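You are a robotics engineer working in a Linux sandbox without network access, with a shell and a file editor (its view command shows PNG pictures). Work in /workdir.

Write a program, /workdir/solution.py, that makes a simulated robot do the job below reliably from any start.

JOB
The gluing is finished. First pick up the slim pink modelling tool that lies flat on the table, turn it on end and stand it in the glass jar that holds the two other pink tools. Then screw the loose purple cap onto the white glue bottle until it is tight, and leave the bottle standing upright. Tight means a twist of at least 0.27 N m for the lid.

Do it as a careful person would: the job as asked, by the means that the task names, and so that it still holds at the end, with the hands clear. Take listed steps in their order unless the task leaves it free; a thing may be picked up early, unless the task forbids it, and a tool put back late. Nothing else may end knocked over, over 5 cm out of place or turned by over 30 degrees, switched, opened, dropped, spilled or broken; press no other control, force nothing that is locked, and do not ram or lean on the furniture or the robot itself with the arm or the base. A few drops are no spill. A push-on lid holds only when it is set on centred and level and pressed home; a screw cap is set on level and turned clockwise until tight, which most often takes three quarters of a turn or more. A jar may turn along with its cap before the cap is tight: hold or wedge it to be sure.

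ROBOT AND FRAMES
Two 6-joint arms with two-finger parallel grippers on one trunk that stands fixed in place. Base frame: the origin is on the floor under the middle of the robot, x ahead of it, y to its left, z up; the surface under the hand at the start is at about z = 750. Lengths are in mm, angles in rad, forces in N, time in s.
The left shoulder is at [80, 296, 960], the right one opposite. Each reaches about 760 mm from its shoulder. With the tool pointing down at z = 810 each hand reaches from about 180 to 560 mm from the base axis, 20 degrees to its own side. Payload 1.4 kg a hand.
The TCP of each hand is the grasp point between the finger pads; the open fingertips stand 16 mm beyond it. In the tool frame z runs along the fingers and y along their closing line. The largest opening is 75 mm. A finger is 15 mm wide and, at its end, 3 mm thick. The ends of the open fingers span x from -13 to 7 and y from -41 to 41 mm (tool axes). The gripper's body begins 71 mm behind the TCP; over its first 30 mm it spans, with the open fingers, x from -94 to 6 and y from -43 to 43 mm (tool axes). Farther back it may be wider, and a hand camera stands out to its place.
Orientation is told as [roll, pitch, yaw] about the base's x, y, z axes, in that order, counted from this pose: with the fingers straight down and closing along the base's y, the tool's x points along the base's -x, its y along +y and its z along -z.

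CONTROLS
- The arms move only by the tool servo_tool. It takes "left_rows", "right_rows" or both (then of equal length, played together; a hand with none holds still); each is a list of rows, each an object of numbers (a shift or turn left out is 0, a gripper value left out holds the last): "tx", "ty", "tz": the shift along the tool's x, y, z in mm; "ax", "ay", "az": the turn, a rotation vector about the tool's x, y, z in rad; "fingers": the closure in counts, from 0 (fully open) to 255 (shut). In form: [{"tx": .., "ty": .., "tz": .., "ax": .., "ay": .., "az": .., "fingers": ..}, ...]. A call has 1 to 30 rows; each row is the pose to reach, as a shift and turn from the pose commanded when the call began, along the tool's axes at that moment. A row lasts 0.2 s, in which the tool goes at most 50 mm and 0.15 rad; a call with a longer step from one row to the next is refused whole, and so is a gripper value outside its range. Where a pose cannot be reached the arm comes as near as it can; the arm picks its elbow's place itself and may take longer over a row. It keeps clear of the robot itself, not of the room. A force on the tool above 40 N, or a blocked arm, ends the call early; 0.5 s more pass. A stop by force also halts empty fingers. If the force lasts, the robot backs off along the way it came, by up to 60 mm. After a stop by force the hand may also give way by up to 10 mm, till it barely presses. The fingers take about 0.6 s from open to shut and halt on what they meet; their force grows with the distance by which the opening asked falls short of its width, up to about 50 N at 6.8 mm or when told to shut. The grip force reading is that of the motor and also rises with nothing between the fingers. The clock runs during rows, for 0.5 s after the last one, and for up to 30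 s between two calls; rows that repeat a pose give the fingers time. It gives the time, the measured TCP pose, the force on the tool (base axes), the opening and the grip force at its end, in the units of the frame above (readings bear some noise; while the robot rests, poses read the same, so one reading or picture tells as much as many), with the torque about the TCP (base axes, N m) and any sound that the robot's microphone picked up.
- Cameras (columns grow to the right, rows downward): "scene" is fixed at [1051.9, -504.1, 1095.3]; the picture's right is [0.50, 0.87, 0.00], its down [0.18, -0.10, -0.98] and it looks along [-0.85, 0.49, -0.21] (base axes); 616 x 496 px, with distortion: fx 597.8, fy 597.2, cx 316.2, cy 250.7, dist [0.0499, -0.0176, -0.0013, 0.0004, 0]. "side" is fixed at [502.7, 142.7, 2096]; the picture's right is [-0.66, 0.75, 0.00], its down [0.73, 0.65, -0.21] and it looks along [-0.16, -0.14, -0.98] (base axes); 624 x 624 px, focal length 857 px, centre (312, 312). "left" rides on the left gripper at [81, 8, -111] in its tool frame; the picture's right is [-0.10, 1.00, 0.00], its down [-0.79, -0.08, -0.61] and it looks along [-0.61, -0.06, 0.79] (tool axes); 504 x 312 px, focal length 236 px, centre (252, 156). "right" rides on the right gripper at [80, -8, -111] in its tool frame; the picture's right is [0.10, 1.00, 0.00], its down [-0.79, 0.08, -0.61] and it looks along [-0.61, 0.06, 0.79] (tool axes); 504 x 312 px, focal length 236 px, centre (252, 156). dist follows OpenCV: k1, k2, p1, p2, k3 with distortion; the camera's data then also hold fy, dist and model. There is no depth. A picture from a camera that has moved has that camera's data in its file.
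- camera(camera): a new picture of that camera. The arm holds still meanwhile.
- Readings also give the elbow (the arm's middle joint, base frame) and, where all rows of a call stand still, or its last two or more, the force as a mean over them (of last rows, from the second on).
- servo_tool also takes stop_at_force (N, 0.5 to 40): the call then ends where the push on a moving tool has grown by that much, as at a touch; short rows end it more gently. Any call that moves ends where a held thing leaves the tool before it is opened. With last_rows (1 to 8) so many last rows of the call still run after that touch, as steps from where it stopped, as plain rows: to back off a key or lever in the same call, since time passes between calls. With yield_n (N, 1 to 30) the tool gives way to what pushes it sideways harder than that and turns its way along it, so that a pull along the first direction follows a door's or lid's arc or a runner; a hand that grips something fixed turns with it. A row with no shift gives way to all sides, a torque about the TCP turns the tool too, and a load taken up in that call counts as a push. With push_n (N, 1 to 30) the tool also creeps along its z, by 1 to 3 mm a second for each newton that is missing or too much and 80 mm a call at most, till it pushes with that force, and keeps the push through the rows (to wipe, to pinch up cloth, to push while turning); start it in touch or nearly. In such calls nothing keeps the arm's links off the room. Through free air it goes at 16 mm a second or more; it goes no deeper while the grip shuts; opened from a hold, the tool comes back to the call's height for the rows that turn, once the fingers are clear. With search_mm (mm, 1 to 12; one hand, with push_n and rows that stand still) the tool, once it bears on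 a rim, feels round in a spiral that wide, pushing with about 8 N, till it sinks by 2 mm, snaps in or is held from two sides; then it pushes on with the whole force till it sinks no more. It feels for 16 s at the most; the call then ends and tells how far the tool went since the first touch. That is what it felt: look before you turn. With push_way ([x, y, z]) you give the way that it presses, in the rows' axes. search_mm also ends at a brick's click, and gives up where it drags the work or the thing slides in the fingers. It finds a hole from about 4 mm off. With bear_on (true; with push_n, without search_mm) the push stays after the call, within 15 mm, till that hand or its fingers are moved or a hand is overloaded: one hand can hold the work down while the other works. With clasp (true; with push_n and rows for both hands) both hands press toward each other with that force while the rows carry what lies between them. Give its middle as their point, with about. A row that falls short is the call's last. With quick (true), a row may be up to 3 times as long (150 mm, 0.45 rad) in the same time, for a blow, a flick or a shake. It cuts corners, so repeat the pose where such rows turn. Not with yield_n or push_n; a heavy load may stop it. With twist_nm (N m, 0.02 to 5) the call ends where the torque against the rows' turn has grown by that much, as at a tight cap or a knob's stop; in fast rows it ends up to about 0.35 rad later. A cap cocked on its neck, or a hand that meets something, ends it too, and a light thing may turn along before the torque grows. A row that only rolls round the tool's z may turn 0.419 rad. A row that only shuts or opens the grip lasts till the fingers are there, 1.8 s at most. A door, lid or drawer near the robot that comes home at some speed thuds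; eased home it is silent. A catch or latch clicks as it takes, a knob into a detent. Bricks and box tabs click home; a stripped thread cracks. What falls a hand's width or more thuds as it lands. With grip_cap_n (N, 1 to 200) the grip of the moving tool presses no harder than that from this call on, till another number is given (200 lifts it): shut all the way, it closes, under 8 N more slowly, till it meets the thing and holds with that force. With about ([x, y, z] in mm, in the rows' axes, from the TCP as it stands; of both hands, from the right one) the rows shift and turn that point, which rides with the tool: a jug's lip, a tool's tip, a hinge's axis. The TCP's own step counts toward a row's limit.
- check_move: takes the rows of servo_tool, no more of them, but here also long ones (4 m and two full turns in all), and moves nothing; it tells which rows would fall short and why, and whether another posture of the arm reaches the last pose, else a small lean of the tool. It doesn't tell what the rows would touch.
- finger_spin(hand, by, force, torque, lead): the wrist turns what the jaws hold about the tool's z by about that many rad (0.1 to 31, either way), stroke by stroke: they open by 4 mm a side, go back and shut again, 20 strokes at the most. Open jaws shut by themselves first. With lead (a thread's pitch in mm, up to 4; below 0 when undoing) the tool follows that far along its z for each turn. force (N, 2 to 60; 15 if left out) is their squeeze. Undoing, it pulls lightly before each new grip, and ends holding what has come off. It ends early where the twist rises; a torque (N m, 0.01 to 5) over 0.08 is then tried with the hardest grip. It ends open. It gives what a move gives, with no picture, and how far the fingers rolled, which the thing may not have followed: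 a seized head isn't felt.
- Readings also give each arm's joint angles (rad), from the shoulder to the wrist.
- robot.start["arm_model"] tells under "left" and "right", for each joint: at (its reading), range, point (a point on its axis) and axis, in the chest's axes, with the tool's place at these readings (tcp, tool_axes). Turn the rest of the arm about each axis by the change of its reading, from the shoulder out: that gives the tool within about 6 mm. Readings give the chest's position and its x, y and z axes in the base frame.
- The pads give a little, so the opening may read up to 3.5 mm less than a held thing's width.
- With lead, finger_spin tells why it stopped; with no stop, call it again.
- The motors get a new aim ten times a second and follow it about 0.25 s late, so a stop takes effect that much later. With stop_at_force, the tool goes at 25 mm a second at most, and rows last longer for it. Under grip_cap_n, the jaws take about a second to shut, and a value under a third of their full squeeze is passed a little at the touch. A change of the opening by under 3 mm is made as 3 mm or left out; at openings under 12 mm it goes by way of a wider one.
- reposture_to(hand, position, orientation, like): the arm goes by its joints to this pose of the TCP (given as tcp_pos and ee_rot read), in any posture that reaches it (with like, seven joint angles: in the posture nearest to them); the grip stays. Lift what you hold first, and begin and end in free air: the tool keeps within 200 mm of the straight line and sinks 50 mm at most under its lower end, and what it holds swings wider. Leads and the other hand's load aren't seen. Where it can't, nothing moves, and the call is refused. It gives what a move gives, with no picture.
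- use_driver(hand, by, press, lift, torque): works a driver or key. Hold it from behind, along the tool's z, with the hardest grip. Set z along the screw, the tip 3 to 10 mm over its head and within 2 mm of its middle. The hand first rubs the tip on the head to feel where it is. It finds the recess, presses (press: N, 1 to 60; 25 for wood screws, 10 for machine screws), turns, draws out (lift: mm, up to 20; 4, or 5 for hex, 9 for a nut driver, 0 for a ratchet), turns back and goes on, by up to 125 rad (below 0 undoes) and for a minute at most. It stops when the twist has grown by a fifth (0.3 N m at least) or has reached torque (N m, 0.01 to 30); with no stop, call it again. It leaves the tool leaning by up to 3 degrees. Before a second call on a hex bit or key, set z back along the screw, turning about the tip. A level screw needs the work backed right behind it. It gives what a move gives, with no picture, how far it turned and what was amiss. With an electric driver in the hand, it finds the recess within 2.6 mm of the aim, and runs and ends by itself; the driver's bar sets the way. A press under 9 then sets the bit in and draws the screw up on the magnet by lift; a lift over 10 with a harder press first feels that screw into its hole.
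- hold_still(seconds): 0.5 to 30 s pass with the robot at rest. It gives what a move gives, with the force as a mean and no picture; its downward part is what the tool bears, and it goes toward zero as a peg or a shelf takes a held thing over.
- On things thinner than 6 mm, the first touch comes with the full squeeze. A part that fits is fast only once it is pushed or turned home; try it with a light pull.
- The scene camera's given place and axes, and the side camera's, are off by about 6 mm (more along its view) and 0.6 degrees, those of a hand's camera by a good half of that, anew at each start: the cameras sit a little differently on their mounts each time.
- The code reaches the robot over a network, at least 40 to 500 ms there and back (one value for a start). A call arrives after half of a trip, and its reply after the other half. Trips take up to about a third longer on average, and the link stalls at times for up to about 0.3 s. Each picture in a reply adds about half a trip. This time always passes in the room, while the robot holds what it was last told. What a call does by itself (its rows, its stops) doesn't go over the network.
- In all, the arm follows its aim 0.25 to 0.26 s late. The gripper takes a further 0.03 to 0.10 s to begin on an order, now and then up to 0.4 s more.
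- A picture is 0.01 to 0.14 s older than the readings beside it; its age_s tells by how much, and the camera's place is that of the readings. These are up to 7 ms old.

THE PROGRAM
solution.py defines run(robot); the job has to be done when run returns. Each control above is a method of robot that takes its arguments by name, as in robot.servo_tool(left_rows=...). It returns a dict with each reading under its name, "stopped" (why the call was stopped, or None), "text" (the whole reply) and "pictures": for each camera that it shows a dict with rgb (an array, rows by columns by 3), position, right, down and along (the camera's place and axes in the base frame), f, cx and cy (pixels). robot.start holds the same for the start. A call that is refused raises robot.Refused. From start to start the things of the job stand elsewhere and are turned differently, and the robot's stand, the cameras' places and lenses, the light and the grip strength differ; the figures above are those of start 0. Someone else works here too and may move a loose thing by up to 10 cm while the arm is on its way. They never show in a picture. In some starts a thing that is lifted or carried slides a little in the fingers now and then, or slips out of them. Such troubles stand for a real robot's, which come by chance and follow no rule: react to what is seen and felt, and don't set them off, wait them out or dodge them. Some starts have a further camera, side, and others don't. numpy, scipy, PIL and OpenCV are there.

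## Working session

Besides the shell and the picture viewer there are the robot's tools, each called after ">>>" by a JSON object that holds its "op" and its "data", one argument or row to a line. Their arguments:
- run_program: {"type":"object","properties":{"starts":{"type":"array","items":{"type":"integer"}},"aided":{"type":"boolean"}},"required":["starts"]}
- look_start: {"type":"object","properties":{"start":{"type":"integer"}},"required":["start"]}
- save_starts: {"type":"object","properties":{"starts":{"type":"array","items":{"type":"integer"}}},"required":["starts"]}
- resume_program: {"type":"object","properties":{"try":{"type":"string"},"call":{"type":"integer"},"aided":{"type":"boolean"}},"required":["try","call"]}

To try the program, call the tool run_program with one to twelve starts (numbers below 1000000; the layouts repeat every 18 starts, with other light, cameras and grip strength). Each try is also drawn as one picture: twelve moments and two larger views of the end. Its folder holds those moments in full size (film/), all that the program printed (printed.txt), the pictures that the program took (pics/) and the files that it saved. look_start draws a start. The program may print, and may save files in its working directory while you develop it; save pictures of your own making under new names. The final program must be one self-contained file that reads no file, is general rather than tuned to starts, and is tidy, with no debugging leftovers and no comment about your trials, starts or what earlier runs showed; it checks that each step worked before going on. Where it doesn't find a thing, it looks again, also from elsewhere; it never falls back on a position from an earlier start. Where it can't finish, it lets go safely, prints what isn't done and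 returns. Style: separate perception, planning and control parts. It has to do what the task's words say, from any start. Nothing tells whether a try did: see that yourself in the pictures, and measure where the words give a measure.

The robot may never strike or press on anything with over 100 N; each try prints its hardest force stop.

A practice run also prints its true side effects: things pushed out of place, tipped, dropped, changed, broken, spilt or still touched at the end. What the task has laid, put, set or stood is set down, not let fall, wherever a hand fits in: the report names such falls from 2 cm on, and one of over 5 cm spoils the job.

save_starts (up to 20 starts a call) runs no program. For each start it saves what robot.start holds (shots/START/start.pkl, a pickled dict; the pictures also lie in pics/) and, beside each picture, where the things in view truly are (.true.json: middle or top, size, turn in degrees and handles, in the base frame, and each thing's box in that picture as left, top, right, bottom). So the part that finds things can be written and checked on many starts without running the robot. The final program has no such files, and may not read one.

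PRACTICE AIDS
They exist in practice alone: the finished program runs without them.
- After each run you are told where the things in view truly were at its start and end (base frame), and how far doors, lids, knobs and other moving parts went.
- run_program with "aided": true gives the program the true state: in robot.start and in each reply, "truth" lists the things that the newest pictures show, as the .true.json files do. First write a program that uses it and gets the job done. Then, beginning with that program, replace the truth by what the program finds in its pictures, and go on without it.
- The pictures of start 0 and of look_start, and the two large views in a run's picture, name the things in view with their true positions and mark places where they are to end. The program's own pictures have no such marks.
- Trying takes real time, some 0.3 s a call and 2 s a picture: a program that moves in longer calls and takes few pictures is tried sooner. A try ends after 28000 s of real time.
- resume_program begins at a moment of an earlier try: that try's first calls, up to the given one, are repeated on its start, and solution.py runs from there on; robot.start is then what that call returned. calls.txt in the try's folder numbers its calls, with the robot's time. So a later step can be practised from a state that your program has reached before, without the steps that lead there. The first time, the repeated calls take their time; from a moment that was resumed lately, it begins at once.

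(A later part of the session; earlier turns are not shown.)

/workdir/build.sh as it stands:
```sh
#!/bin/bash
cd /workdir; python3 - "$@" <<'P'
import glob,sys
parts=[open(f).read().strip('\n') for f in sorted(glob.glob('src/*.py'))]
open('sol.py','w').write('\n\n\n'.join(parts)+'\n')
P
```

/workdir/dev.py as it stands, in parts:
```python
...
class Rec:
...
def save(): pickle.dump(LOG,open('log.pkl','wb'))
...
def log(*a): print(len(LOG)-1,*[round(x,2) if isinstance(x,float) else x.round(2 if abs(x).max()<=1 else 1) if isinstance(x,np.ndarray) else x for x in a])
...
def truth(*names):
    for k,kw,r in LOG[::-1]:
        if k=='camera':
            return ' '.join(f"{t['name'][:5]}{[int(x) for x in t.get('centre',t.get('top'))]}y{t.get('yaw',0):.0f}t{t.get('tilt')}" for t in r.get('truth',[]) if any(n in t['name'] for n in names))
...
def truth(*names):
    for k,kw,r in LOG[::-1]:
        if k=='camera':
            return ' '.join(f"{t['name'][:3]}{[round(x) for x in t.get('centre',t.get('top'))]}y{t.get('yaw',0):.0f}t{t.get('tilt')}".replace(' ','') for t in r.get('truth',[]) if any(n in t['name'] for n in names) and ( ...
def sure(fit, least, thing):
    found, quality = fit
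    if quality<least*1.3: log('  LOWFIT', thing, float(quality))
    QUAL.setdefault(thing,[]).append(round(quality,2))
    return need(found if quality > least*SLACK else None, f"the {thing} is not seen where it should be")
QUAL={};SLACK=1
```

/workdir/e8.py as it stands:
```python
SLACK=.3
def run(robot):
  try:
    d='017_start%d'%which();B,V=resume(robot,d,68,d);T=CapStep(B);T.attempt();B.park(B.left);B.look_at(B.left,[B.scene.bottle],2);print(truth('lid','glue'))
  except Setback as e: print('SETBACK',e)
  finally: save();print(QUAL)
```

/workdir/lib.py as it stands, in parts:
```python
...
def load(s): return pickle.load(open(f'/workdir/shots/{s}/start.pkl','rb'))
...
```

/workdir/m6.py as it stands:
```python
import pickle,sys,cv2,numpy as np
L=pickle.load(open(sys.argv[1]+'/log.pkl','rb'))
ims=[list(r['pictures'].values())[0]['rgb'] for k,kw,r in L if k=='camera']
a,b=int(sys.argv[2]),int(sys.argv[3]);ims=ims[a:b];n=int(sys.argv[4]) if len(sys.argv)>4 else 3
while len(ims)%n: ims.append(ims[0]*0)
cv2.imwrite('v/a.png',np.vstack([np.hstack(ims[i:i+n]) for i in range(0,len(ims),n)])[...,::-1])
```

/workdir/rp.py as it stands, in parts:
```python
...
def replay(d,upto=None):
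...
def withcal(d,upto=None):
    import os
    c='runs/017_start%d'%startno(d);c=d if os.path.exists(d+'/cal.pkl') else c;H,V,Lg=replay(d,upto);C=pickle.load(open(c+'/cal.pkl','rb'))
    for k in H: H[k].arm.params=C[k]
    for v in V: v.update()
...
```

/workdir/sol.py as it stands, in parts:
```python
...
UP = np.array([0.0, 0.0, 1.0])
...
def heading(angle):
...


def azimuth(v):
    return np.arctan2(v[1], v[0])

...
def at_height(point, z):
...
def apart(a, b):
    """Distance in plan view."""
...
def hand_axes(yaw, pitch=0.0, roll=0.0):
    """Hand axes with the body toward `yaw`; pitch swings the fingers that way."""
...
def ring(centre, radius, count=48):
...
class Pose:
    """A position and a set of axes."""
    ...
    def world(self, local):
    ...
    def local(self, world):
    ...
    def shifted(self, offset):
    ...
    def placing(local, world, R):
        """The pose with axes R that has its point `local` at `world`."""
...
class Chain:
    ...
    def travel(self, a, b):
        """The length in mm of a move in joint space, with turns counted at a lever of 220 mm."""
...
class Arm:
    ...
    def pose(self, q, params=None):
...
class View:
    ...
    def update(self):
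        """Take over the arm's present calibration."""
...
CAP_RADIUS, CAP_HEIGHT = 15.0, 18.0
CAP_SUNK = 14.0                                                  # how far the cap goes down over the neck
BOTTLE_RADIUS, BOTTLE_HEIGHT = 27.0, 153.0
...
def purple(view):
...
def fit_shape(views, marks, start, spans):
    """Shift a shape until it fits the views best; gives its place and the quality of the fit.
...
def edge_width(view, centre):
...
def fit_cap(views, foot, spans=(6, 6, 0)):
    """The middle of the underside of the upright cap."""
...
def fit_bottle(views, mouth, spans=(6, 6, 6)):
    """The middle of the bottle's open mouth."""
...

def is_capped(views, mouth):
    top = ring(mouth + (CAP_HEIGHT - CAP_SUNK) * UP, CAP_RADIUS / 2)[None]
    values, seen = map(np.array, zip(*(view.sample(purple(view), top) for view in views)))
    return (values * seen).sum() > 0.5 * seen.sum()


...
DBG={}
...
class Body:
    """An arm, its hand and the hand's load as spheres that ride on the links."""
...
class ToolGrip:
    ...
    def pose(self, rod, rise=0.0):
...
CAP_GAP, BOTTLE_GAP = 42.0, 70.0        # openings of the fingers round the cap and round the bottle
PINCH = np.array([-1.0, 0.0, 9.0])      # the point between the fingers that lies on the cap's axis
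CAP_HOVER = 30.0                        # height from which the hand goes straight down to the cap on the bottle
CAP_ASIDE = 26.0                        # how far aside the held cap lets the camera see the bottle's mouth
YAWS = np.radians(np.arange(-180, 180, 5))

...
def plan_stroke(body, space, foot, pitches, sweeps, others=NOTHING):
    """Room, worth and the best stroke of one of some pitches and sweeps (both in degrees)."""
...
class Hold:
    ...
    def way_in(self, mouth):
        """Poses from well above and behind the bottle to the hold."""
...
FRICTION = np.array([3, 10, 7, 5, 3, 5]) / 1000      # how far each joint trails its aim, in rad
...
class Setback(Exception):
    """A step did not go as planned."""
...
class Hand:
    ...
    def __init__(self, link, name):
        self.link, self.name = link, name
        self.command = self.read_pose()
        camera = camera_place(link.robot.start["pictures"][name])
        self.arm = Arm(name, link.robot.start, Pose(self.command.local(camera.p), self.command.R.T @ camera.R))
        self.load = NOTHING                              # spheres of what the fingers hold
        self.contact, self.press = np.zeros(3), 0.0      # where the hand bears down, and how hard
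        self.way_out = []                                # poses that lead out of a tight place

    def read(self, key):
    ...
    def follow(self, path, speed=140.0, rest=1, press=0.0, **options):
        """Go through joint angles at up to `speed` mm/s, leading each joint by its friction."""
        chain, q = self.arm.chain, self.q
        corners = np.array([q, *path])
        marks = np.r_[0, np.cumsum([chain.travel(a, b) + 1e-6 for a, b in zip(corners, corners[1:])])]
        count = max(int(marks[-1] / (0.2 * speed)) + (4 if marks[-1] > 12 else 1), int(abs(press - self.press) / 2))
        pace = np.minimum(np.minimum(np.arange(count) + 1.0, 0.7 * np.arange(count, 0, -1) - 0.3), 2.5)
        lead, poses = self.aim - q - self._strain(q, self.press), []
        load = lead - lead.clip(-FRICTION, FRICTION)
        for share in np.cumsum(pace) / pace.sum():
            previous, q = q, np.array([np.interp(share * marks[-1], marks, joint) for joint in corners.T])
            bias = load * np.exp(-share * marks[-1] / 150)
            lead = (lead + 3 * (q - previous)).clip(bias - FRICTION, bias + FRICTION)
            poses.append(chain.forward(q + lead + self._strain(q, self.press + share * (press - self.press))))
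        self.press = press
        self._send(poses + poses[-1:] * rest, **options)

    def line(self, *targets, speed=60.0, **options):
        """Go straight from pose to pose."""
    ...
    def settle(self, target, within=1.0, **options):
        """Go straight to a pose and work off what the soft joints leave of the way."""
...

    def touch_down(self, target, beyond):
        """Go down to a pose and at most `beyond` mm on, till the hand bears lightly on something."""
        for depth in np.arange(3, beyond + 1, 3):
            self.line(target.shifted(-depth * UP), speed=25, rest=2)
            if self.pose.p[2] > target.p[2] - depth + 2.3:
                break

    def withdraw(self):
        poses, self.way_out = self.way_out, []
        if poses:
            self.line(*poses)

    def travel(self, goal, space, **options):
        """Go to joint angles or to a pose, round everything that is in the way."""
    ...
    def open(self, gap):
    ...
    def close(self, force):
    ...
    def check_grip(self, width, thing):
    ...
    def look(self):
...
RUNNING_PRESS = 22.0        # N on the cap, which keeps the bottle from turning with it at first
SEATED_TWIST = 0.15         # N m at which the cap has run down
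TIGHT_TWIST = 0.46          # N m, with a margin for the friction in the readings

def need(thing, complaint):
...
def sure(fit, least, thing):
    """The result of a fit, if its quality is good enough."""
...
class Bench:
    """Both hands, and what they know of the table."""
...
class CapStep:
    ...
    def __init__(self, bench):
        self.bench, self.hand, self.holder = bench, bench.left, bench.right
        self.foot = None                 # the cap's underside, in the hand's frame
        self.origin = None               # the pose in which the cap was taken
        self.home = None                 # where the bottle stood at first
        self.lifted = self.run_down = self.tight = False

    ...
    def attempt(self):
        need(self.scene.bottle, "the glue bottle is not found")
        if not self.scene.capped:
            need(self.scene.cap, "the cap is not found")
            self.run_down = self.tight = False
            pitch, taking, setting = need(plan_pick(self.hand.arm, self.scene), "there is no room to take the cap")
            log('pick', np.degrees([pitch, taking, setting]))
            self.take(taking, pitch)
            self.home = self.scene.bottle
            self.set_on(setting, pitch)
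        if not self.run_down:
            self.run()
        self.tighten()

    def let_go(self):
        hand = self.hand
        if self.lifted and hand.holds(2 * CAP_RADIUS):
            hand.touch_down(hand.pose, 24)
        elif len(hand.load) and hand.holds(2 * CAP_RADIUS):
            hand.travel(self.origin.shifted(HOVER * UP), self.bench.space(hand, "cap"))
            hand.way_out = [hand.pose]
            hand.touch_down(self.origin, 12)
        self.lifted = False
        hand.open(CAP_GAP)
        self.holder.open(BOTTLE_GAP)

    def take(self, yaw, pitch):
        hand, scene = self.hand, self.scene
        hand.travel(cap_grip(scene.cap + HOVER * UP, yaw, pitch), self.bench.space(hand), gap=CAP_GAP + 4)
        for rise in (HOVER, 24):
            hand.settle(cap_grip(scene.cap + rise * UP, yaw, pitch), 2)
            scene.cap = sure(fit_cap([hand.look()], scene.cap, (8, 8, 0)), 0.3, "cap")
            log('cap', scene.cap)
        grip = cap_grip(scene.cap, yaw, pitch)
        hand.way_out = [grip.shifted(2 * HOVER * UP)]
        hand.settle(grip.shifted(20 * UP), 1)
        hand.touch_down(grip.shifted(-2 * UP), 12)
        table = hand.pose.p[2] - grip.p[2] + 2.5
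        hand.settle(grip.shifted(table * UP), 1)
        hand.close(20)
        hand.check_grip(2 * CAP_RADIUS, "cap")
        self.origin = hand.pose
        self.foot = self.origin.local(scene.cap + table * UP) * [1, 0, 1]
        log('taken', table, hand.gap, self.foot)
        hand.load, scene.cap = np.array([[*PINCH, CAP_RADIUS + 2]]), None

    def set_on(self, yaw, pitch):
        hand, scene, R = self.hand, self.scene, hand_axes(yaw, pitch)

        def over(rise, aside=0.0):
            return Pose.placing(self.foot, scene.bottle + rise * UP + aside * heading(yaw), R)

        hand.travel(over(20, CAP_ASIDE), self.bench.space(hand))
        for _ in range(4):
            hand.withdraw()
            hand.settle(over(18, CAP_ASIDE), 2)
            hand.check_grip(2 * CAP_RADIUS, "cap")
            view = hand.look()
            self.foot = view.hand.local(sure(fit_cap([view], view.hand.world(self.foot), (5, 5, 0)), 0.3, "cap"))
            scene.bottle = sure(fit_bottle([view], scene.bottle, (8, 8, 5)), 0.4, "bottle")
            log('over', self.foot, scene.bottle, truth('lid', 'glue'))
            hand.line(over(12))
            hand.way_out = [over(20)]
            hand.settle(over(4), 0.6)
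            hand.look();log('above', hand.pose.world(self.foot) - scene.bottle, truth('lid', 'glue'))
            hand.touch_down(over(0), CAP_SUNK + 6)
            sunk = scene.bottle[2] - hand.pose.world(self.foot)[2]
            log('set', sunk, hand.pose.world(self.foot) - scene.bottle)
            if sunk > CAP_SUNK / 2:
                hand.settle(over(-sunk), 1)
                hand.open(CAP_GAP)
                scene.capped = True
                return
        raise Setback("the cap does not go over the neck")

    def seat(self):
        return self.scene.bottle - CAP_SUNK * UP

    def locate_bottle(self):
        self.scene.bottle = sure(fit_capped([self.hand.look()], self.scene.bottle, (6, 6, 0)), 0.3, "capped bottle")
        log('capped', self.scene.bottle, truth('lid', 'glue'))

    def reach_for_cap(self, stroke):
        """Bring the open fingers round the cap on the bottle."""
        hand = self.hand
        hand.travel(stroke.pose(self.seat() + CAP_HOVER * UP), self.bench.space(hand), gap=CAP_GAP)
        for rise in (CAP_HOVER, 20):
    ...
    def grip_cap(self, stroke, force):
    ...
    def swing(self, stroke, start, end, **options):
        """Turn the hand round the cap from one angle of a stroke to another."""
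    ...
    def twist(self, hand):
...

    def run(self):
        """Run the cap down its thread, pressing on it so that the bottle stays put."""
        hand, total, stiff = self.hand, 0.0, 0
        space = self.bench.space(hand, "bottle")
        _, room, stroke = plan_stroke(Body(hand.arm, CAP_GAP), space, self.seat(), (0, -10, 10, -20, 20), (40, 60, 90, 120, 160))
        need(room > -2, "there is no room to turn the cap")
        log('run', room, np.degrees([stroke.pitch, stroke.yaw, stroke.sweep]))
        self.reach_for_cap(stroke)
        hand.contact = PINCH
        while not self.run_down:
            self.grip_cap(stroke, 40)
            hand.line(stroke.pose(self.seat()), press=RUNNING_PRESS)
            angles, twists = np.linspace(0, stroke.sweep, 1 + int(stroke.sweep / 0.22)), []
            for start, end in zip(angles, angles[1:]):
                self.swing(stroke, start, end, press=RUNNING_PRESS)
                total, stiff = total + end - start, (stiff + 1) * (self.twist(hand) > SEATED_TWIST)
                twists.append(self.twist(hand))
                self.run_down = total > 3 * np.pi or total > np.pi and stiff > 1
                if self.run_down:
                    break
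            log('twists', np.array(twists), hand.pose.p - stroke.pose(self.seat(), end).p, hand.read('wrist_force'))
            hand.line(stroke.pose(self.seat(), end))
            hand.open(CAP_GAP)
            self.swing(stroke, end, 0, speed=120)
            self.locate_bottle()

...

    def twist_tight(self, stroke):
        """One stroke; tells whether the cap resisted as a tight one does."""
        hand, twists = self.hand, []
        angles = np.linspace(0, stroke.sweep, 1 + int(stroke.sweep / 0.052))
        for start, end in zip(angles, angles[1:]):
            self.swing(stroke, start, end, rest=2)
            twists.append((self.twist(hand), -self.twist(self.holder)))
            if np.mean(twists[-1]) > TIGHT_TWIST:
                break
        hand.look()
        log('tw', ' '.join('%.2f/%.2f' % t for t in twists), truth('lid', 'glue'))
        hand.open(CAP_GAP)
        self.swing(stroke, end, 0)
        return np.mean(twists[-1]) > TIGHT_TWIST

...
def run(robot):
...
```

View /workdir/v/a.png

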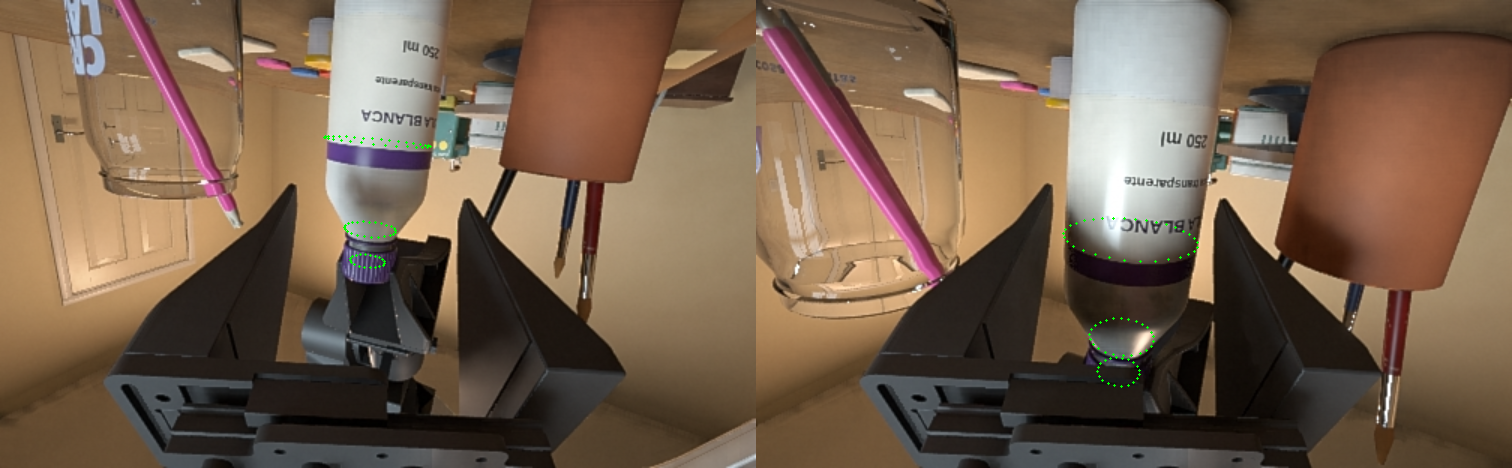

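```bash
cd /workdir && python3 - <<'E'
p='src/40_control.py';s=open(p).read()
s=s.replace("""        self.way_out = [] """,'''        self.sag, self.touching = np.zeros(6), False     # how far the joints hang from their aim in free air
        self.way_out = [] ''')
s=s.replace("""        load = lead - lead.clip(-FRICTION, FRICTION)
""","""        if not self.touching:
            self.sag = lead - lead.clip(-FRICTION, FRICTION)
""").replace("bias = load * np.exp","bias = self.sag * np.exp").replace("        self.press = press\n","        self.press, self.touching = press, False\n")
a=s.index("    def touch_down");b=s.index("    def withdraw")
s=s[:a]+'''    def probe(self, *targets):
        """Go through some poses and down to the last; tells whether the hand stays short of it, bearing on something."""
        self.line(*targets, speed=25, rest=2)
        self.touching = True
        return self.pose.p[2] > targets[-1].p[2] + 2.3

    def touch_down(self, target, beyond):
        """Go down to a pose and at most `beyond` mm on; tells whether the hand met something."""
        return any(self.probe(target.shifted(-depth * UP)) for depth in np.arange(3, beyond + 1, 3))

'''+s[b:]
open(p,'w').write(s)

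p='src/22_things.py';s=open(p).read()
s=s.replace('''def is_capped''','''def fit_band(view, mouth):
    """The same from the purple band round its body, seen from the side."""
    def marks(view):
        ahead, width = azimuth(view.camera.p - mouth), edge_width(view, mouth)
        face = np.array([heading(ahead + angle) for angle in np.linspace(-1.1, 1.1, 12)]) * BOTTLE_RADIUS
        edge = np.arccos(BOTTLE_RADIUS / apart(view.camera.p, mouth))
        sides = np.array([heading(ahead + side * edge) for side in (-1, 1)])
        return [(purple(view), np.array([face + (rise - 66) * UP for rise in (-7, -3, 3, 7)]), (-0.3, 0.3, 0.3, -0.3)),
                (purple(view), np.array([sides * (BOTTLE_RADIUS + d) - 66 * UP for d in (-width, width)]), (0.4, -0.4))]
    return fit_shape([view], marks, mouth, (14, 14, 14))


def is_capped''')
open(p,'w').write(s)

p='src/51_cap.py';s=open(p).read()
a=s.index("    def set_on");b=s.index("    def seat(")
s=s[:a]+'''    def set_on(self, yaw, pitch):
        """Bring the cap over the bottle's mouth and dab it on the rim until it slips over."""
        hand, scene, R = self.hand, self.scene, hand_axes(yaw, pitch)

        def over(rise, aside=0.0):
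            return Pose.placing(self.foot, scene.bottle + rise * UP + aside * heading(yaw), R)

        def height():
            return hand.pose.world(self.foot)[2] - scene.bottle[2]

        hand.travel(over(20, CAP_ASIDE), self.bench.space(hand))
        for _ in range(3):
            hand.withdraw()
            hand.settle(over(18, CAP_ASIDE), 2)
            hand.check_grip(2 * CAP_RADIUS, "cap")
            view = hand.look()
            self.foot = view.hand.local(sure(fit_cap([view], view.hand.world(self.foot), (5, 5, 0)), 0.25, "cap"))
            scene.bottle = sure(fit_bottle([view], scene.bottle, (8, 8, 5)), 0.45, "bottle")
            log('over', self.foot, scene.bottle, truth('lid', 'glue'))
            hand.line(over(12))
            hand.way_out = [over(20)]
            hand.settle(over(5), 0.8)
            hand.touch_down(over(0), CAP_SUNK + 6)
            rim = height()
            for dab in DABS if rim > -CAP_SUNK / 1.6 else ():
                above = over(rim + 3).shifted(dab)
                stuck = hand.probe(hand.pose.shifted(3 * UP), above, above.shifted(-9 * UP))
                log('dab', dab[:2], hand.pose.world(self.foot) - scene.bottle)
                if not stuck:
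                    hand.touch_down(hand.pose, CAP_SUNK)
                if height() < rim - CAP_SUNK / 2:
                    break
            log('set', float(rim), hand.pose.world(self.foot) - scene.bottle)
            if height() < -CAP_SUNK / 1.6:
                scene.bottle, scene.capped = hand.pose.world(self.foot) + CAP_SUNK * UP, True
                hand.open(CAP_GAP)
                return
        raise Setback("the cap does not go over the neck")

'''+s[b:]
a=s.index("    def run(self)");b=s.index("    def twist_tight")
s=s[:a]+'''    def start_thread(self):
        """Turn the cap well into its thread, pressing on it so that the bottle stays put."""
        hand, space = self.hand, self.bench.space(self.hand, "bottle")
        _, room, stroke = plan_stroke(Body(hand.arm, CAP_GAP), space, self.seat(), (0, -10, 10, -20, 20), (40, 55, 70, 105))
        need(room > -2, "there is no room to turn the cap")
        log('run', room, np.degrees([stroke.pitch, stroke.yaw, stroke.sweep]))
        self.reach_for_cap(stroke)
        hand.contact = PINCH
        for _ in range(round(FIRST_TURN / stroke.sweep)):
            self.grip_cap(stroke, 40)
            hand.line(stroke.pose(self.seat()), press=RUNNING_PRESS)
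            self.swing(stroke, 0, stroke.sweep, speed=110, press=RUNNING_PRESS)
            log('twist', self.twist(hand), hand.pose.p - stroke.pose(self.seat(), stroke.sweep).p, hand.read('wrist_force'))
            hand.line(stroke.pose(self.seat(), stroke.sweep))
            hand.open(CAP_GAP)
            self.swing(stroke, stroke.sweep, 0, speed=120)
            self.locate_bottle()
        self.threaded = True

    def carry(self, stroke, place):
        """Lift the bottle a little by its cap and stand it elsewhere."""
        hand, scene = self.hand, self.scene
        if apart(place, scene.bottle) < 5:
            return
        start, self.foot = hand.pose, hand.pose.local(self.seat())
        goal, self.lifted = start.shifted(at_height(place - scene.bottle, 0)), True
        hand.settle(start.shifted(BOTTLE_LIFT * UP), 1.5)
        hand.check_grip(2 * CAP_RADIUS, "cap")
        hand.line(goal.shifted(BOTTLE_LIFT * UP), speed=40)
        hand.way_out = [goal.shifted(CAP_HOVER * UP)]
        hand.settle(goal.shifted(7 * UP), 1.5)
        standing, self.lifted = hand.touch_down(goal, 15), False
        hand.check_grip(2 * CAP_RADIUS, "cap")
        if not standing:
            self.threaded, hand.load = False, CAP_LOAD
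            self.set_on(stroke.yaw, stroke.pitch)
            raise Setback("the cap had not caught its thread")
        scene.bottle = at_height(place, scene.bottle[2])
        hand.look()
        log('carried', hand.pose.p - goal.p, truth('lid', 'glue'))

    def hold_bottle(self, hold):
        holder = self.holder
        way = hold.way_in(self.scene.bottle)
        holder.travel(way[0], self.bench.space(holder), gap=BOTTLE_GAP)
        holder.way_out = way[:1]
        holder.line(*way[1:3])
        holder.way_out = way[1::-1]
        mouth = sure(fit_band(holder.look(), self.scene.bottle), 0.3, "bottle's band")
        log('band', mouth - self.scene.bottle)
        way = hold.way_in(mouth)
        holder.settle(way[2], 2)
        holder.way_out = way[3::-1]
        holder.line(*way[3:], speed=40)
        holder.settle(way[-1], 1.5)
        holder.close(200)
        log('held', holder.gap, holder.pose.p - way[-1].p)
        holder.check_grip(2 * BOTTLE_RADIUS, "bottle")

'''+s[b:]
s=s.replace("self.run_down","self.threaded").replace("self.run()","self.start_thread()").replace("np.array([[*PINCH, CAP_RADIUS + 2]]), None","CAP_LOAD, None")
s=s.replace("hand.touch_down(hand.pose, 24)","hand.touch_down(hand.pose, BOTTLE_LIFT + 12)")
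open(p,'w').write(s)
p='src/50_job.py';s=open(p).read()
s=s.replace("SEATED_TWIST = 0.15         # N m at which the cap has run down\n","""FIRST_TURN = 3.7            # rad that the cap is turned before the bottle is held
BOTTLE_LIFT = 18.0          # just enough for a cap that has not caught its thread to clear the neck
""")
open(p,'w').write(s)
p='src/37_capplans.py';s=open(p).read()
s=s.replace("YAWS = np","CAP_LOAD = np.array([[*PINCH, CAP_RADIUS + 2]])\nDABS = np.vstack([0 * UP, ring(0 * UP, 1.2, 6), ring(0 * UP, 2.4, 11)])     # where to try for the neck\nYAWS = np")
open(p,'w').write(s)
E
sh build.sh; cat > t15.py <<'E'
from rp import *
H,V,Lg,S=withcal('runs/023_start0');R=[v for v in V[32:] if v.arm.name=='right'];m=np.array([429.8,105,899.])
for v in R:
  for o in([0,0,0],[8,-5,5],[-8,5,12]): print(fit_band(v,m+o))
E
OMP_NUM_THREADS=1 python3 t15.py; cat sol.py dev.py e8.py > solution.py
```

```text
(array([429.24, 105.14, 904.65]), 0.3736727851675823)
(array([432.48, 110.55, 905.45]), 0.4294463960919529)
(array([432.21, 110.33, 905.17]), 0.41337658809497957)
(array([433.53, 110.97, 908.38]), 0.1388027395121753)
(array([434.58, 113.67, 910.11]), 0.19381995174102487)
(array([417.27, 105.47, 906.75]), 0.12518757173675113)
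```

```bash
cd /workdir && python3 - <<'E'
p='src/22_things.py';s=open(p).read()
s=s.replace("    return fit_shape([view], marks, mouth, (14, 14, 14))\n","""    for span in (14, 8, 6):
        mouth, quality = fit_shape([view], marks, mouth, (span, span, span))
    return mouth, quality
""").replace('"band"), 0.3','"band"), 0.2')
open(p,'w').write(s)
E
sed -i "s/self.scene.bottle), 0.3, \"bottle's band\"/self.scene.bottle), 0.2, \"bottle's band\"/" src/51_cap.py; sh build.sh; OMP_NUM_THREADS=1 python3 t15.py | head -3
cat > e9.py <<'E'
SLACK=.6
_run=run;_survey=Bench.survey;SC=[]
def survey(self):
    _survey(self);S=self.scene;SC.append(S);pickle.dump({h.name:h.arm.params for h in(self.left,self.right)},open('cal.pkl','wb'));pickle.dump([dict(s.__dict__,tool=s.tool and (s.tool.centre,s.tool.axis)) for s in SC],open('scenes.pkl','wb'))
    log('SURVEY',S.tool and S.tool.centre,S.jar,S.cap,S.bottle,S.capped,len(S.jar_tools),np.r_[DBG['bottle'],DBG['jar'],DBG['tool']])
Bench.survey=survey
def run(robot):
  import io,contextlib,traceback
  buf=io.StringIO();t0=time.process_time()
  try:
    with contextlib.redirect_stdout(buf): _run(Rec(robot))
  except Exception: buf.write(traceback.format_exc())
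  finally:
    save();T=buf.getvalue()+str(QUAL)+'\n';open('full.txt','w').write(T)
    print('cpu %.0f'%(time.process_time()-t0),[l[:90] for l in T.split('\n') if any(k in l for k in('Setback','Stopped','Not done','Error','LOWFIT'))])
E
cat sol.py dev.py e9.py > solution.py
```

```text
(array([432.13, 110.06, 905.55]), 0.42385795146692545)
(array([432.08, 110.03, 905.49]), 0.4239358900813386)
(array([432.09, 110.05, 905.41]), 0.4238483600551262)
```

>>> {"op": "run_program", "data": {
  "starts": [1,10,15,22],
  "aided": true
}}

```text
start 1: the program ran to its end; ended at 351 s after 183 calls; force stops 0; side effects: tool spoon is still touched; picture: runs/024_start1/film.png
truly, at the start (base frame, mm): spoon modelling tool middle [451.0, -53.0, 754.0], turned 78.0 degrees; tool jar top [490.0, 61.0, 756.0], turned 111.0 degrees; glue bottle middle [392.0, 178.0, 826.0], turned 93.0 degrees; white clay ball middle [347.0, -256.0, 772.0]; water bottle middle [495.0, -210.0, 862.0], turned 130.0 degrees; clear plastic bag middle [352.0, -232.0, 770.0]; lid middle [495.0, -210.0, 969.0], turned 130.0 degrees; paint brush middle [291.0, 194.0, 837.0], turned 90.0 degrees; paint brush middle [284.0, 150.0, 838.0], turned 91.0 degrees; paint brush middle [326.0, 165.0, 837.0], turned 90.0 degrees; brush cup middle [300.0, 170.0, 795.0], turned 90.0 degrees; pink booklet cover middle [280.0, -139.0, 753.0], turned to -0.0 degrees (shut 0.0, open 178.0); pink booklet middle [280.0, -138.0, 751.0], turned -74.0 degrees; sunflower bead middle [388.0, -94.0, 757.0], turned 114.0 degrees; torn brown paper middle [331.0, -84.0, 750.0], its own corners [[419.0, -107.0, 751.0], [399.0, -23.0, 750.0], [243.0, -60.0, 750.0], [264.0, -145.0, 750.0]], 100%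 lying open; candle glass middle [530.0, -98.0, 780.0], turned 90.0 degrees
truly, at the end (base frame, mm): spoon modelling tool middle [615.0, -292.0, 754.0], turned 80.0 degrees; tool jar top [490.0, 61.0, 756.0], turned 111.0 degrees; glue bottle middle [392.0, 178.0, 826.0], turned 93.0 degrees; water bottle middle [495.0, -210.0, 862.0], turned 130.0 degrees; candle glass middle [530.0, -98.0, 780.0], turned 90.0 degrees; tea light middle [531.0, -97.0, 765.0], turned 90.0 degrees; lid middle [495.0, -210.0, 969.0], turned 130.0 degrees; white clay ball middle [347.0, -256.0, 772.0]; banding wheel plate middle [335.0, 335.0, 800.0], turned to -0.0 degrees (shut 0.0, open 360.0); pink booklet middle [613.0, -41.0, 751.0], turned 82.0 degrees; pink booklet cover middle [613.0, -40.0, 753.0], turned to -0.0 degrees (shut 0.0, open 178.0); clear plastic bag middle [352.0, -232.0, 770.0]; paint brush middle [291.0, 194.0, 837.0], turned 90.0 degrees; resin lamp middle [355.0, 560.0, 795.0], turned 90.0 degrees; sunflower bead middle [388.0, -94.0, 757.0], turned 114.0 degrees; banding wheel middle [335.0, 335.0, 770.0], turned 90.0 degrees
truly, parts that move: pink booklet cover turns from 0 (shut) to 178 (open) degrees: -0 at the start, -0 to -0 on the way, -0 at the end; banding wheel plate turns from 0 (shut) to 360 (open) degrees: -0 at the start, -0 to -0 on the way, -0 at the end; resin lamp button slides from 0 (shut) to 2 (open) mm: -0 at the start, -0 to -0 on the way, -0 at the end; resin lamp drawer slides from 0 (shut) to 100 (open) mm: 0 at the start, 0 to 0 on the way, 0 at the end
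cpu 77 ['70   LOWFIT tool 0.94', '72   LOWFIT tool 0.94', '95   LOWFIT tool 0.04', 'Setback: the tool is not seen where it should be', '168   LOWFIT tool 0.97', '174   LOWFIT tool 0.97', 'Setback: the right arm does not reach a pose', 'Stopped: the right arm finds no clear way', 'Not done: the modelling tool does not stand in the jar', 'Not done: the cap is not tight on the upright glue bottle']

start 10: the program ran to its end; ended at 829 s after 423 calls; force stops 0; side effects: none; picture: runs/024_start10/film.png
truly, at the start (base frame, mm): spoon modelling tool middle [551.0, -53.0, 754.0], turned 78.0 degrees; tool jar top [590.0, 61.0, 756.0], turned 111.0 degrees; glue bottle middle [509.0, 195.0, 826.0], turned -123.0 degrees; paint brush middle [384.0, 150.0, 838.0], turned 91.0 degrees; paint brush middle [391.0, 194.0, 837.0], turned 90.0 degrees; paint brush middle [426.0, 165.0, 837.0], turned 90.0 degrees; brush cup middle [400.0, 170.0, 795.0], turned 90.0 degrees; banding wheel plate middle [435.0, 335.0, 800.0], turned to -0.0 degrees (shut 0.0, open 360.0); toothpick middle [345.0, 15.0, 751.0], turned 88.0 degrees; lid middle [470.0, 110.0, 759.0], turned 90.0 degrees; clear plastic bag middle [452.0, -232.0, 770.0]; magenta clay pendant middle [381.0, -5.0, 755.0], turned 108.0 degrees; white clay ball middle [447.0, -256.0, 772.0]; banding wheel middle [435.0, 335.0, 770.0], turned 90.0 degrees; pendant cord end middle [358.0, -31.0, 751.0]; pendant cord middle [370.0, -48.0, 751.0]
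truly, at the end (base frame, mm): spoon modelling tool middle [572.0, 63.0, 834.0], turned 109.0 degrees; tool jar top [590.0, 61.0, 756.0], turned 111.0 degrees; glue bottle middle [508.0, 199.0, 826.0], turned -126.0 degrees; banding wheel plate middle [435.0, 335.0, 800.0], turned to -0.0 degrees (shut 0.0, open 360.0); paint brush middle [391.0, 194.0, 837.0], turned 90.0 degrees; resin lamp middle [455.0, 560.0, 795.0], turned 90.0 degrees; lid middle [508.0, 199.0, 898.0], turned 38.0 degrees; banding wheel middle [435.0, 335.0, 770.0], turned 90.0 degrees; clear plastic bag middle [452.0, -232.0, 770.0]; paint brush middle [384.0, 150.0, 838.0], turned 91.0 degrees; paint brush middle [426.0, 165.0, 837.0], turned 90.0 degrees; lid middle [595.0, -210.0, 969.0], turned 130.0 degrees; white clay ball middle [447.0, -256.0, 772.0]; brush cup middle [400.0, 170.0, 795.0], turned 90.0 degrees; ink pad lid middle [452.0, -625.0, 764.0], turned to -0.0 degrees (shut 0.0, open 175.0); blue paint pot lid middle [572.0, 312.0, 779.0], turned 90.0 degrees
truly, parts that move: banding wheel plate turns from 0 (shut) to 360 (open) degrees: -0 at the start, -0 to -0 on the way, -0 at the end; resin lamp drawer slides from 0 (shut) to 100 (open) mm: 0 at the start, 0 to 0 on the way, 0 at the end; ink pad lid turns from 0 (shut) to 175 (open) degrees: -0 at the start, -0 to -0 on the way, -0 at the end; pink booklet cover turns from 0 (shut) to 178 (open) degrees: -0 at the start, -0 to -0 on the way, -0 at the end; resin lamp button slides from 0 (shut) to 2 (open) mm: -0 at the start, -0 to -0 on the way, -0 at the end
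cpu 115 ['70   LOWFIT tool 0.96', '73   LOWFIT tool 0.97', '96   LOWFIT tool 0.97', '99   LOWFIT tool 0.97']

start 15: the program ran to its end; ended at 1127 s after 595 calls; force stops 0; side effects: none; picture: runs/024_start15/film.png
truly, at the start (base frame, mm): spoon modelling tool middle [501.0, -153.0, 754.0], turned 78.0 degrees; tool jar top [540.0, -39.0, 756.0], turned 111.0 degrees; glue bottle middle [462.0, 91.0, 826.0], turned -135.0 degrees; paint brush middle [334.0, 51.0, 838.0], turned 91.0 degrees; paint brush middle [341.0, 94.0, 837.0], turned 90.0 degrees; paint brush middle [376.0, 66.0, 837.0], turned 90.0 degrees; brush cup middle [350.0, 70.0, 795.0], turned 90.0 degrees; clear plastic bag middle [402.0, -332.0, 770.0]; banding wheel plate middle [385.0, 235.0, 800.0], turned to -0.0 degrees (shut 0.0, open 360.0); white clay ball middle [397.0, -356.0, 772.0]; lid middle [420.0, 10.0, 759.0], turned 90.0 degrees; toothpick middle [295.0, -85.0, 751.0], turned 88.0 degrees; banding wheel middle [385.0, 235.0, 770.0], turned 90.0 degrees; lid middle [545.0, -310.0, 969.0], turned 130.0 degrees; magenta clay pendant middle [331.0, -105.0, 755.0], turned 108.0 degrees; pendant cord end middle [308.0, -131.0, 751.0]
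truly, at the end (base frame, mm): spoon modelling tool middle [548.0, -47.0, 830.0], turned 28.0 degrees; tool jar top [540.0, -39.0, 756.0], turned 111.0 degrees; glue bottle middle [458.0, 94.0, 826.0], turned -136.0 degrees; lid middle [545.0, -310.0, 969.0], turned 130.0 degrees; resin lamp middle [405.0, 460.0, 795.0], turned 90.0 degrees; resin lamp button middle [440.0, 510.0, 843.0], slid to -0.0 (shut 0.0, open 2.0); clear plastic bag middle [402.0, -332.0, 770.0]; white clay ball middle [397.0, -356.0, 772.0]; banding wheel plate middle [385.0, 235.0, 800.0], turned to -0.0 degrees (shut 0.0, open 360.0); resin lamp drawer middle [442.0, 460.0, 774.0], slid to 0.0 (shut 0.0, open 100.0); water bottle middle [545.0, -310.0, 862.0], turned 130.0 degrees; pink booklet cover middle [332.0, -239.0, 753.0], turned to -0.0 degrees (shut 0.0, open 178.0); pink booklet middle [332.0, -238.0, 751.0], turned -75.0 degrees; banding wheel middle [385.0, 235.0, 770.0], turned 90.0 degrees; resin pot lid middle [528.0, 341.0, 779.0], turned 90.0 degrees; paint brush middle [341.0, 94.0, 837.0], turned 90.0 degrees
truly, parts that move: banding wheel plate turns from 0 (shut) to 360 (open) degrees: -0 at the start, -0 to -0 on the way, -0 at the end; resin lamp drawer slides from 0 (shut) to 100 (open) mm: 0 at the start, 0 to 0 on the way, 0 at the end; pink booklet cover turns from 0 (shut) to 178 (open) degrees: -0 at the start, -0 to -0 on the way, -0 at the end; resin lamp button slides from 0 (shut) to 2 (open) mm: -0 at the start, -0 to -0 on the way, -0 at the end
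cpu 184 ['70   LOWFIT tool 0.95', '72   LOWFIT tool 0.97', '85   LOWFIT tool 0.96', '87   LOWFIT tool 0.96', 'Setback: there is no room at the jar', '180   LOWFIT tool 0.93', '183   LOWFIT tool 0.92', 'Setback: there is no room at the jar', '278   LOWFIT tool 0.95', '280   LOWFIT tool 0.95']

start 22: the program ran to its end; ended at 484 s after 219 calls; force stops 0; side effects: glue tipped; tool jar was pushed out of place; glue was pushed out of place; white charm was pushed out of place; glue is still touched; picture: runs/024_start22/film.png
truly, at the start (base frame, mm): spoon modelling tool middle [451.0, -103.0, 754.0], turned 78.0 degrees; tool jar top [490.0, 11.0, 756.0], turned 111.0 degrees; glue bottle middle [415.0, 177.0, 826.0], turned -121.0 degrees; paint brush middle [291.0, 144.0, 837.0], turned 90.0 degrees; paint brush middle [326.0, 115.0, 837.0], turned 90.0 degrees; paint brush middle [284.0, 100.0, 838.0], turned 91.0 degrees; brush cup middle [300.0, 120.0, 795.0], turned 90.0 degrees; banding wheel plate middle [335.0, 285.0, 800.0], turned to -0.0 degrees (shut 0.0, open 360.0); lid middle [495.0, -260.0, 969.0], turned 130.0 degrees; clear plastic bag middle [352.0, -282.0, 770.0]; white clay ball middle [347.0, -306.0, 772.0]; banding wheel middle [335.0, 285.0, 770.0], turned 90.0 degrees; lid middle [370.0, 60.0, 759.0], turned 90.0 degrees; yellow paint pot lid middle [485.0, 150.0, 779.0], turned 90.0 degrees; blue paint pot lid middle [472.0, 262.0, 779.0], turned 90.0 degrees; water bottle middle [495.0, -260.0, 862.0], turned 130.0 degrees
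truly, at the end (base frame, mm): spoon modelling tool middle [537.0, -25.0, 830.0], turned -39.0 degrees; tool jar top [540.0, -14.0, 756.0], turned 109.0 degrees; glue bottle middle [356.0, 11.0, 776.0], turned 162.0 degrees; lid middle [380.0, 92.0, 767.0], turned -177.0 degrees; paint brush middle [326.0, 115.0, 837.0], turned 90.0 degrees; brush cup middle [300.0, 120.0, 795.0], turned 90.0 degrees; paint brush middle [284.0, 100.0, 838.0], turned 91.0 degrees; paint brush middle [291.0, 144.0, 837.0], turned 90.0 degrees; yellow paint pot lid middle [485.0, 150.0, 779.0], turned 90.0 degrees; yellow paint pot middle [485.0, 150.0, 765.0], turned 90.0 degrees; short white cord middle [353.0, -72.0, 751.0]; small paint pot lid middle [404.0, -79.0, 760.0], turned 90.0 degrees; white cord middle [347.0, -81.0, 751.0]; magenta clay pendant middle [281.0, -55.0, 755.0], turned 108.0 degrees; toothpick middle [245.0, -35.0, 751.0], turned 88.0 degrees; glass tool jar middle [540.0, -14.0, 809.0], turned 109.0 degrees
truly, parts that move: banding wheel plate turns from 0 (shut) to 360 (open) degrees: -0 at the start, -0 to -0 on the way, -0 at the end; resin lamp button slides from 0 (shut) to 2 (open) mm: -0 at the start, -0 to -0 on the way, -0 at the end; resin lamp drawer slides from 0 (shut) to 100 (open) mm: 0 at the start, 0 to 0 on the way, 0 at the end; pink booklet cover turns from 0 (shut) to 178 (open) degrees: -0 at the start, -0 to -0 on the way, -0 at the end
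cpu 81 ['70   LOWFIT tool 0.96', '73   LOWFIT tool 0.97', '89   LOWFIT tool 0.96', '91   LOWFIT tool 0.96', '202   LOWFIT cap 0.3', '217   LOWFIT bottle 0.02', 'Setback: the bottle is not seen where it should be', 'Stopped: the left arm stopped: stopped in row 13 (left hand): the held thing left the tool', 'Not done: the cap is not tight on the upright glue bottle']
```

```bash
cd /workdir; sed -i 's/if quality<least\*1.3: log/if quality<least*1.1: log/' dev.py; for s in 22 1; do echo == $s; grep -v LOWFIT runs/024_start$s/full.txt | cut -c1-200; done
```

```text
== 22
68 SURVEY [448.6 -98.7 754.2] [486.6  14.4 862.2] [367.3  61.3 750. ] [412.6 178.5 902.3] False 817 [0.2  0.03 0.12 0.02 0.66 0.3  0.96]
68 plan [-4.6  7.2 30. ] [  1. -30.   0. -12.] [-20. -80.   0.]
80 down [-0.1 -0.1 -3. ] [0.7, 1.6, 3.9]
81 closed 7.3 [-0.6 -0.6 -4.5]
87 plan [10.2 10.2 30. ] [ 1. 36. -9. -6.] None
96 down [ 0.2 -0.2 -3.5] [-4.0, -3.1, 3.6]
97 closed 8.0 [ 1.4  1.2 -4.1]
98 insertion room 10.91
106 was [33.8  0.2 19.4] [-0.99  0.   -0.16]
106 is [34.3 -6.3 15.8] [-0.98  0.08 -0.18]
106 insertion room 7.6
113 in [ 0.5  0.2 -6.8] [-2.3, -2.5, 3.3] [ -14.1    5.5 -106.5]
183 SURVEY None [486.6  14.3 862.5] [367.3  61.3 750. ] [412.6 178.3 902.3] False 460 [0.19 0.03 0.1  0.02 0.28 0.23 0.57]
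183 pick [ -20. -105.  -95.]
186 cap [372.4  56.6 750. ]
188 cap [373.9  57.5 750. ]
196 taken -1.34 29.0 [-5.   0.  18.4]
202 over [-3.9  0.4 18.8] [415.1 176.9 897.2] glu[415,177,826]y-121t0 lid[408,151,932]y100t0
206 dab [0. 0.] [1.9 2.7 2.6]
207 dab [1.2 0. ] [2.9 1.2 2.9]
208 dab [0.6 1. ] [3.  4.3 2.8]
209 dab [-0.6  1. ] [ 0.9  2.2 -4.9]
211 set 3.11 [ 1.4  1.7 -8. ]
Setback: the bottle is not seen where it should be
Stopped: the left arm stopped: stopped in row 13 (left hand): the held thing left the tool; the commanded pose is now the measured one
Not done: the cap is not tight on the upright glue bottle
{'tool': [0.96, 0.97, 0.96, 0.96, 0.89], 'jar': [0.51], 'cap': [0.68, 0.6, 0.3, 0.39], 'bottle': [0.8, 0.02]}
== 1
68 SURVEY [448.6 -53.7 754.2] [488.   59.8 863.2] [368.6 108.3 750. ] [392.2 176.  904.1] False 626 [0.21 0.03 0.11 0.01 0.65 0.3  0.95]
68 plan [-29.8   9.   30. ] [  1. -36.  30.   0.] [ 150. -140.    0.]
75 down [-1.1 -1.7 -2.2] [-6.3, -2.4, 3.5]
76 closed 8.2 [ 2.9  0.6 -2.5]
89 plan [12. 12. 30.] [ -1.  36. -14.   0.] None
Setback: the tool is not seen where it should be
164 SURVEY [ 605.3 -291.6  754.2] [488.4  59.6 862.9] [368.6 108.2 750. ] [392.1 176.1 904. ] False 702 [0.21 0.03 0.11 0.01 0.48 0.3  0.92]
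164 plan [12. 12. 30.] [ -1.  36. -14.   0.] None
182 down [ 1.5  0.2 -4.5] [-2.4, 0.6, 0.1]
183 closed 7.5 [ 3.1 -0.2 -2.6]
Setback: the right arm does not reach a pose
Stopped: the right arm finds no clear way
Not done: the modelling tool does not stand in the jar
Not done: the cap is not tight on the upright glue bottle
{'tool': [0.94, 0.94, 0.04, 0.97, 0.97]}
```

View /workdir/runs/024_start22/film.png

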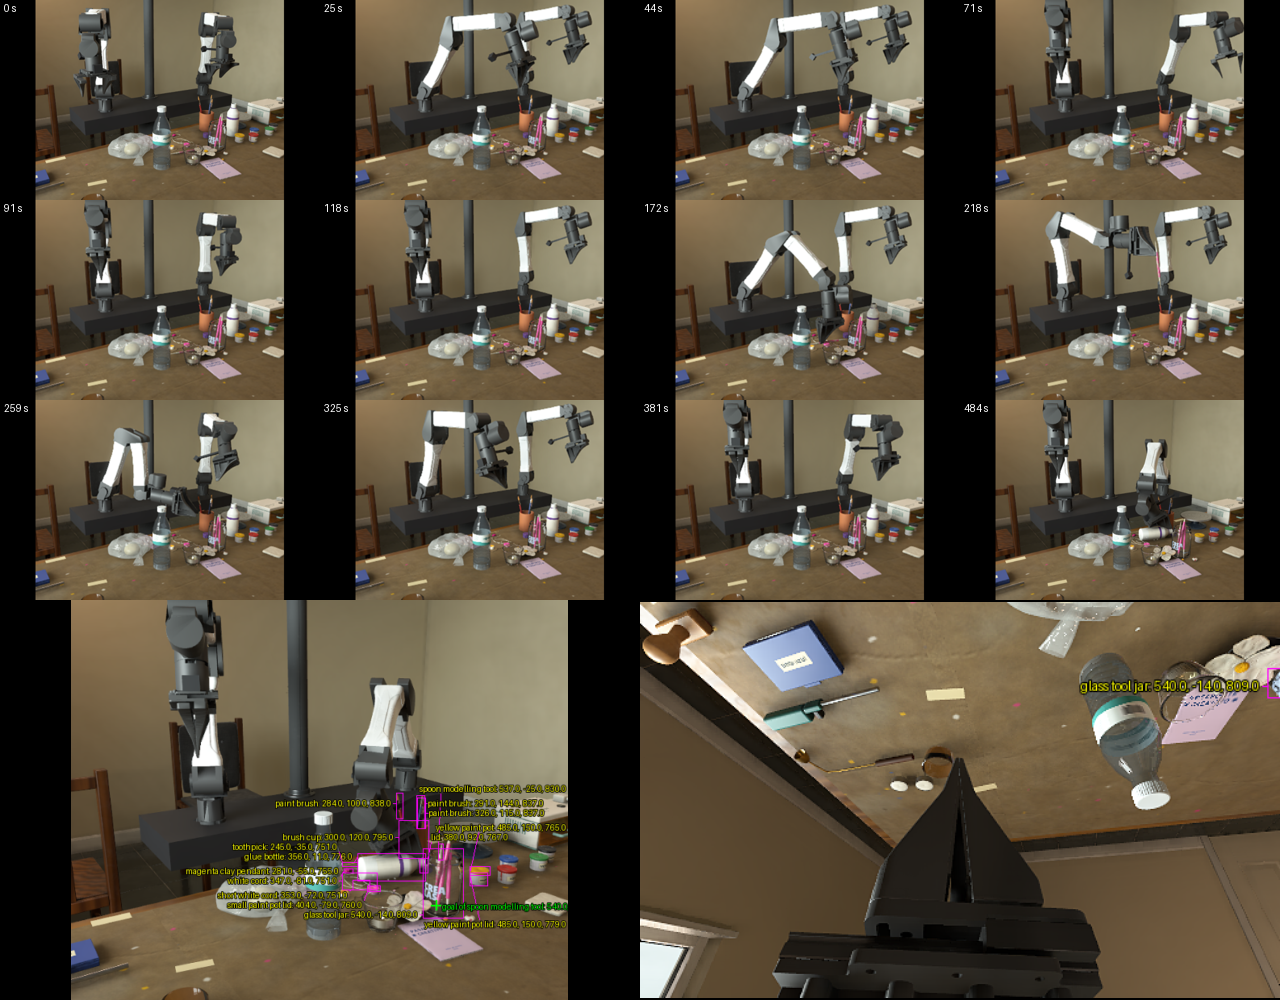

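```bash
cd /workdir && cat >> rp.py <<'E'
def trace(d,a,b,name,local=(0,0,0)):
    Lg=pickle.load(open(d+'/log.pkl','rb'));H,V,_=replay(d,2);C=pickle.load(open(d+'/cal.pkl','rb'));h=H[name];h.arm.params=C[name]
    for n in range(a,b):
        k,kw,r=Lg[n]
        if k=='camera':
            print(n,'cam',[(t['name'][:4],t['centre'],t.get('yaw'),t.get('tilt')) for t in r.get('truth',[]) if t['name'] in('glue bottle','spoon modelling tool') or t['name']=='lid' and t['size'][2]==18]);continue
        h.link.readings.update(r);print(n,len(kw.get(name+'_rows',[])),h.pose.world(local).round(1),h.gap,h.read('wrist_force'),h.read('torque'),r['stopped'] or '',r.get('sound') or '')
E
OMP_NUM_THREADS=1 python3 -c "
from rp import *
trace('runs/024_start22',202,220,'left',[-3.9,.4,18.8])"; python3 m6.py runs/024_start22 73 75 2
```

```text
202 cam [('spoo', [485.0, -1.0, 830.0], -42.0, 87), ('glue', [415.0, 177.0, 826.0], -121.0, 0), ('lid', [408.0, 151.0, 932.0], 100.0, 0)]
203 7 [414.7 175.7 908.4] 29.0 [3.3, -3.9, 0.9] [-0.04, 0.02, 0.0]  
204 2 [414.5 176.8 902.3] 29.0 [2.6, -3.2, 0.1] [-0.02, 0.05, 0.03]  
205 4 [417.6 181.2 900.3] 29.0 [-0.9, -1.1, 4.3] [-0.01, -0.01, 0.05]  
206 9 [417.  179.6 899.9] 29.0 [2.6, -2.2, 4.0] [-0.03, 0.04, 0.01]  
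207 9 [418.1 178.1 900.2] 29.0 [0.5, -0.2, 3.9] [-0.07, 0.06, 0.0]  
208 9 [418.2 181.1 900. ] 29.0 [3.5, -2.7, 4.1] [0.02, 0.06, -0.04]  
209 9 [416.1 179.1 892.3] 29.0 [0.7, -1.4, 0.6] [0.08, 0.03, 0.02]  
210 3 [417.2 178.7 891.2] 29.0 [0.2, -0.2, 1.9] [-0.02, 0.05, 0.01]  
211 4 [416.5 178.6 889.2] 29.0 [2.4, -2.4, 3.9] [-0.17, 0.17, 0.05]  
212 7 [414.5 175.  910.3] 29.0 [-0.7, 1.3, -3.8] [0.02, -0.05, -0.02]  
213 8 [413.3 149.4 912.3] 29.0 [-3.6, 3.5, -2.7] [0.02, -0.05, -0.07]  
214 2 [411.8 149.6 909.9] 29.0 [3.3, -2.3, -2.8] [-0.03, 0.02, 0.0]  
215 2 [411.5 150.9 911.3] 29.0 [-0.5, 0.1, -5.0] [-0.07, -0.03, 0.04]  
216 2 [413.  150.4 914. ] 29.0 [1.9, -1.8, -4.1] [-0.07, 0.0, 0.04]  
217 cam [('spoo', [485.0, -1.0, 830.0], -42.0, 87), ('glue', [411.0, 147.0, 850.0], -120.0, 0), ('lid', [411.0, 148.0, 924.0], 100.0, 0)]
218 22 [414.3  88.7 862.1] 29.2 [-0.2, 8.0, 18.5] [-0.37, -0.41, 0.11]  
219 30 [380.   75.2 786.3] 7.8 [-0.3, 0.4, 2.7] [0.11, -0.05, 0.0] stopped in row 13 (left hand): the held thing left the tool; the commanded pose is now the measured one 
```

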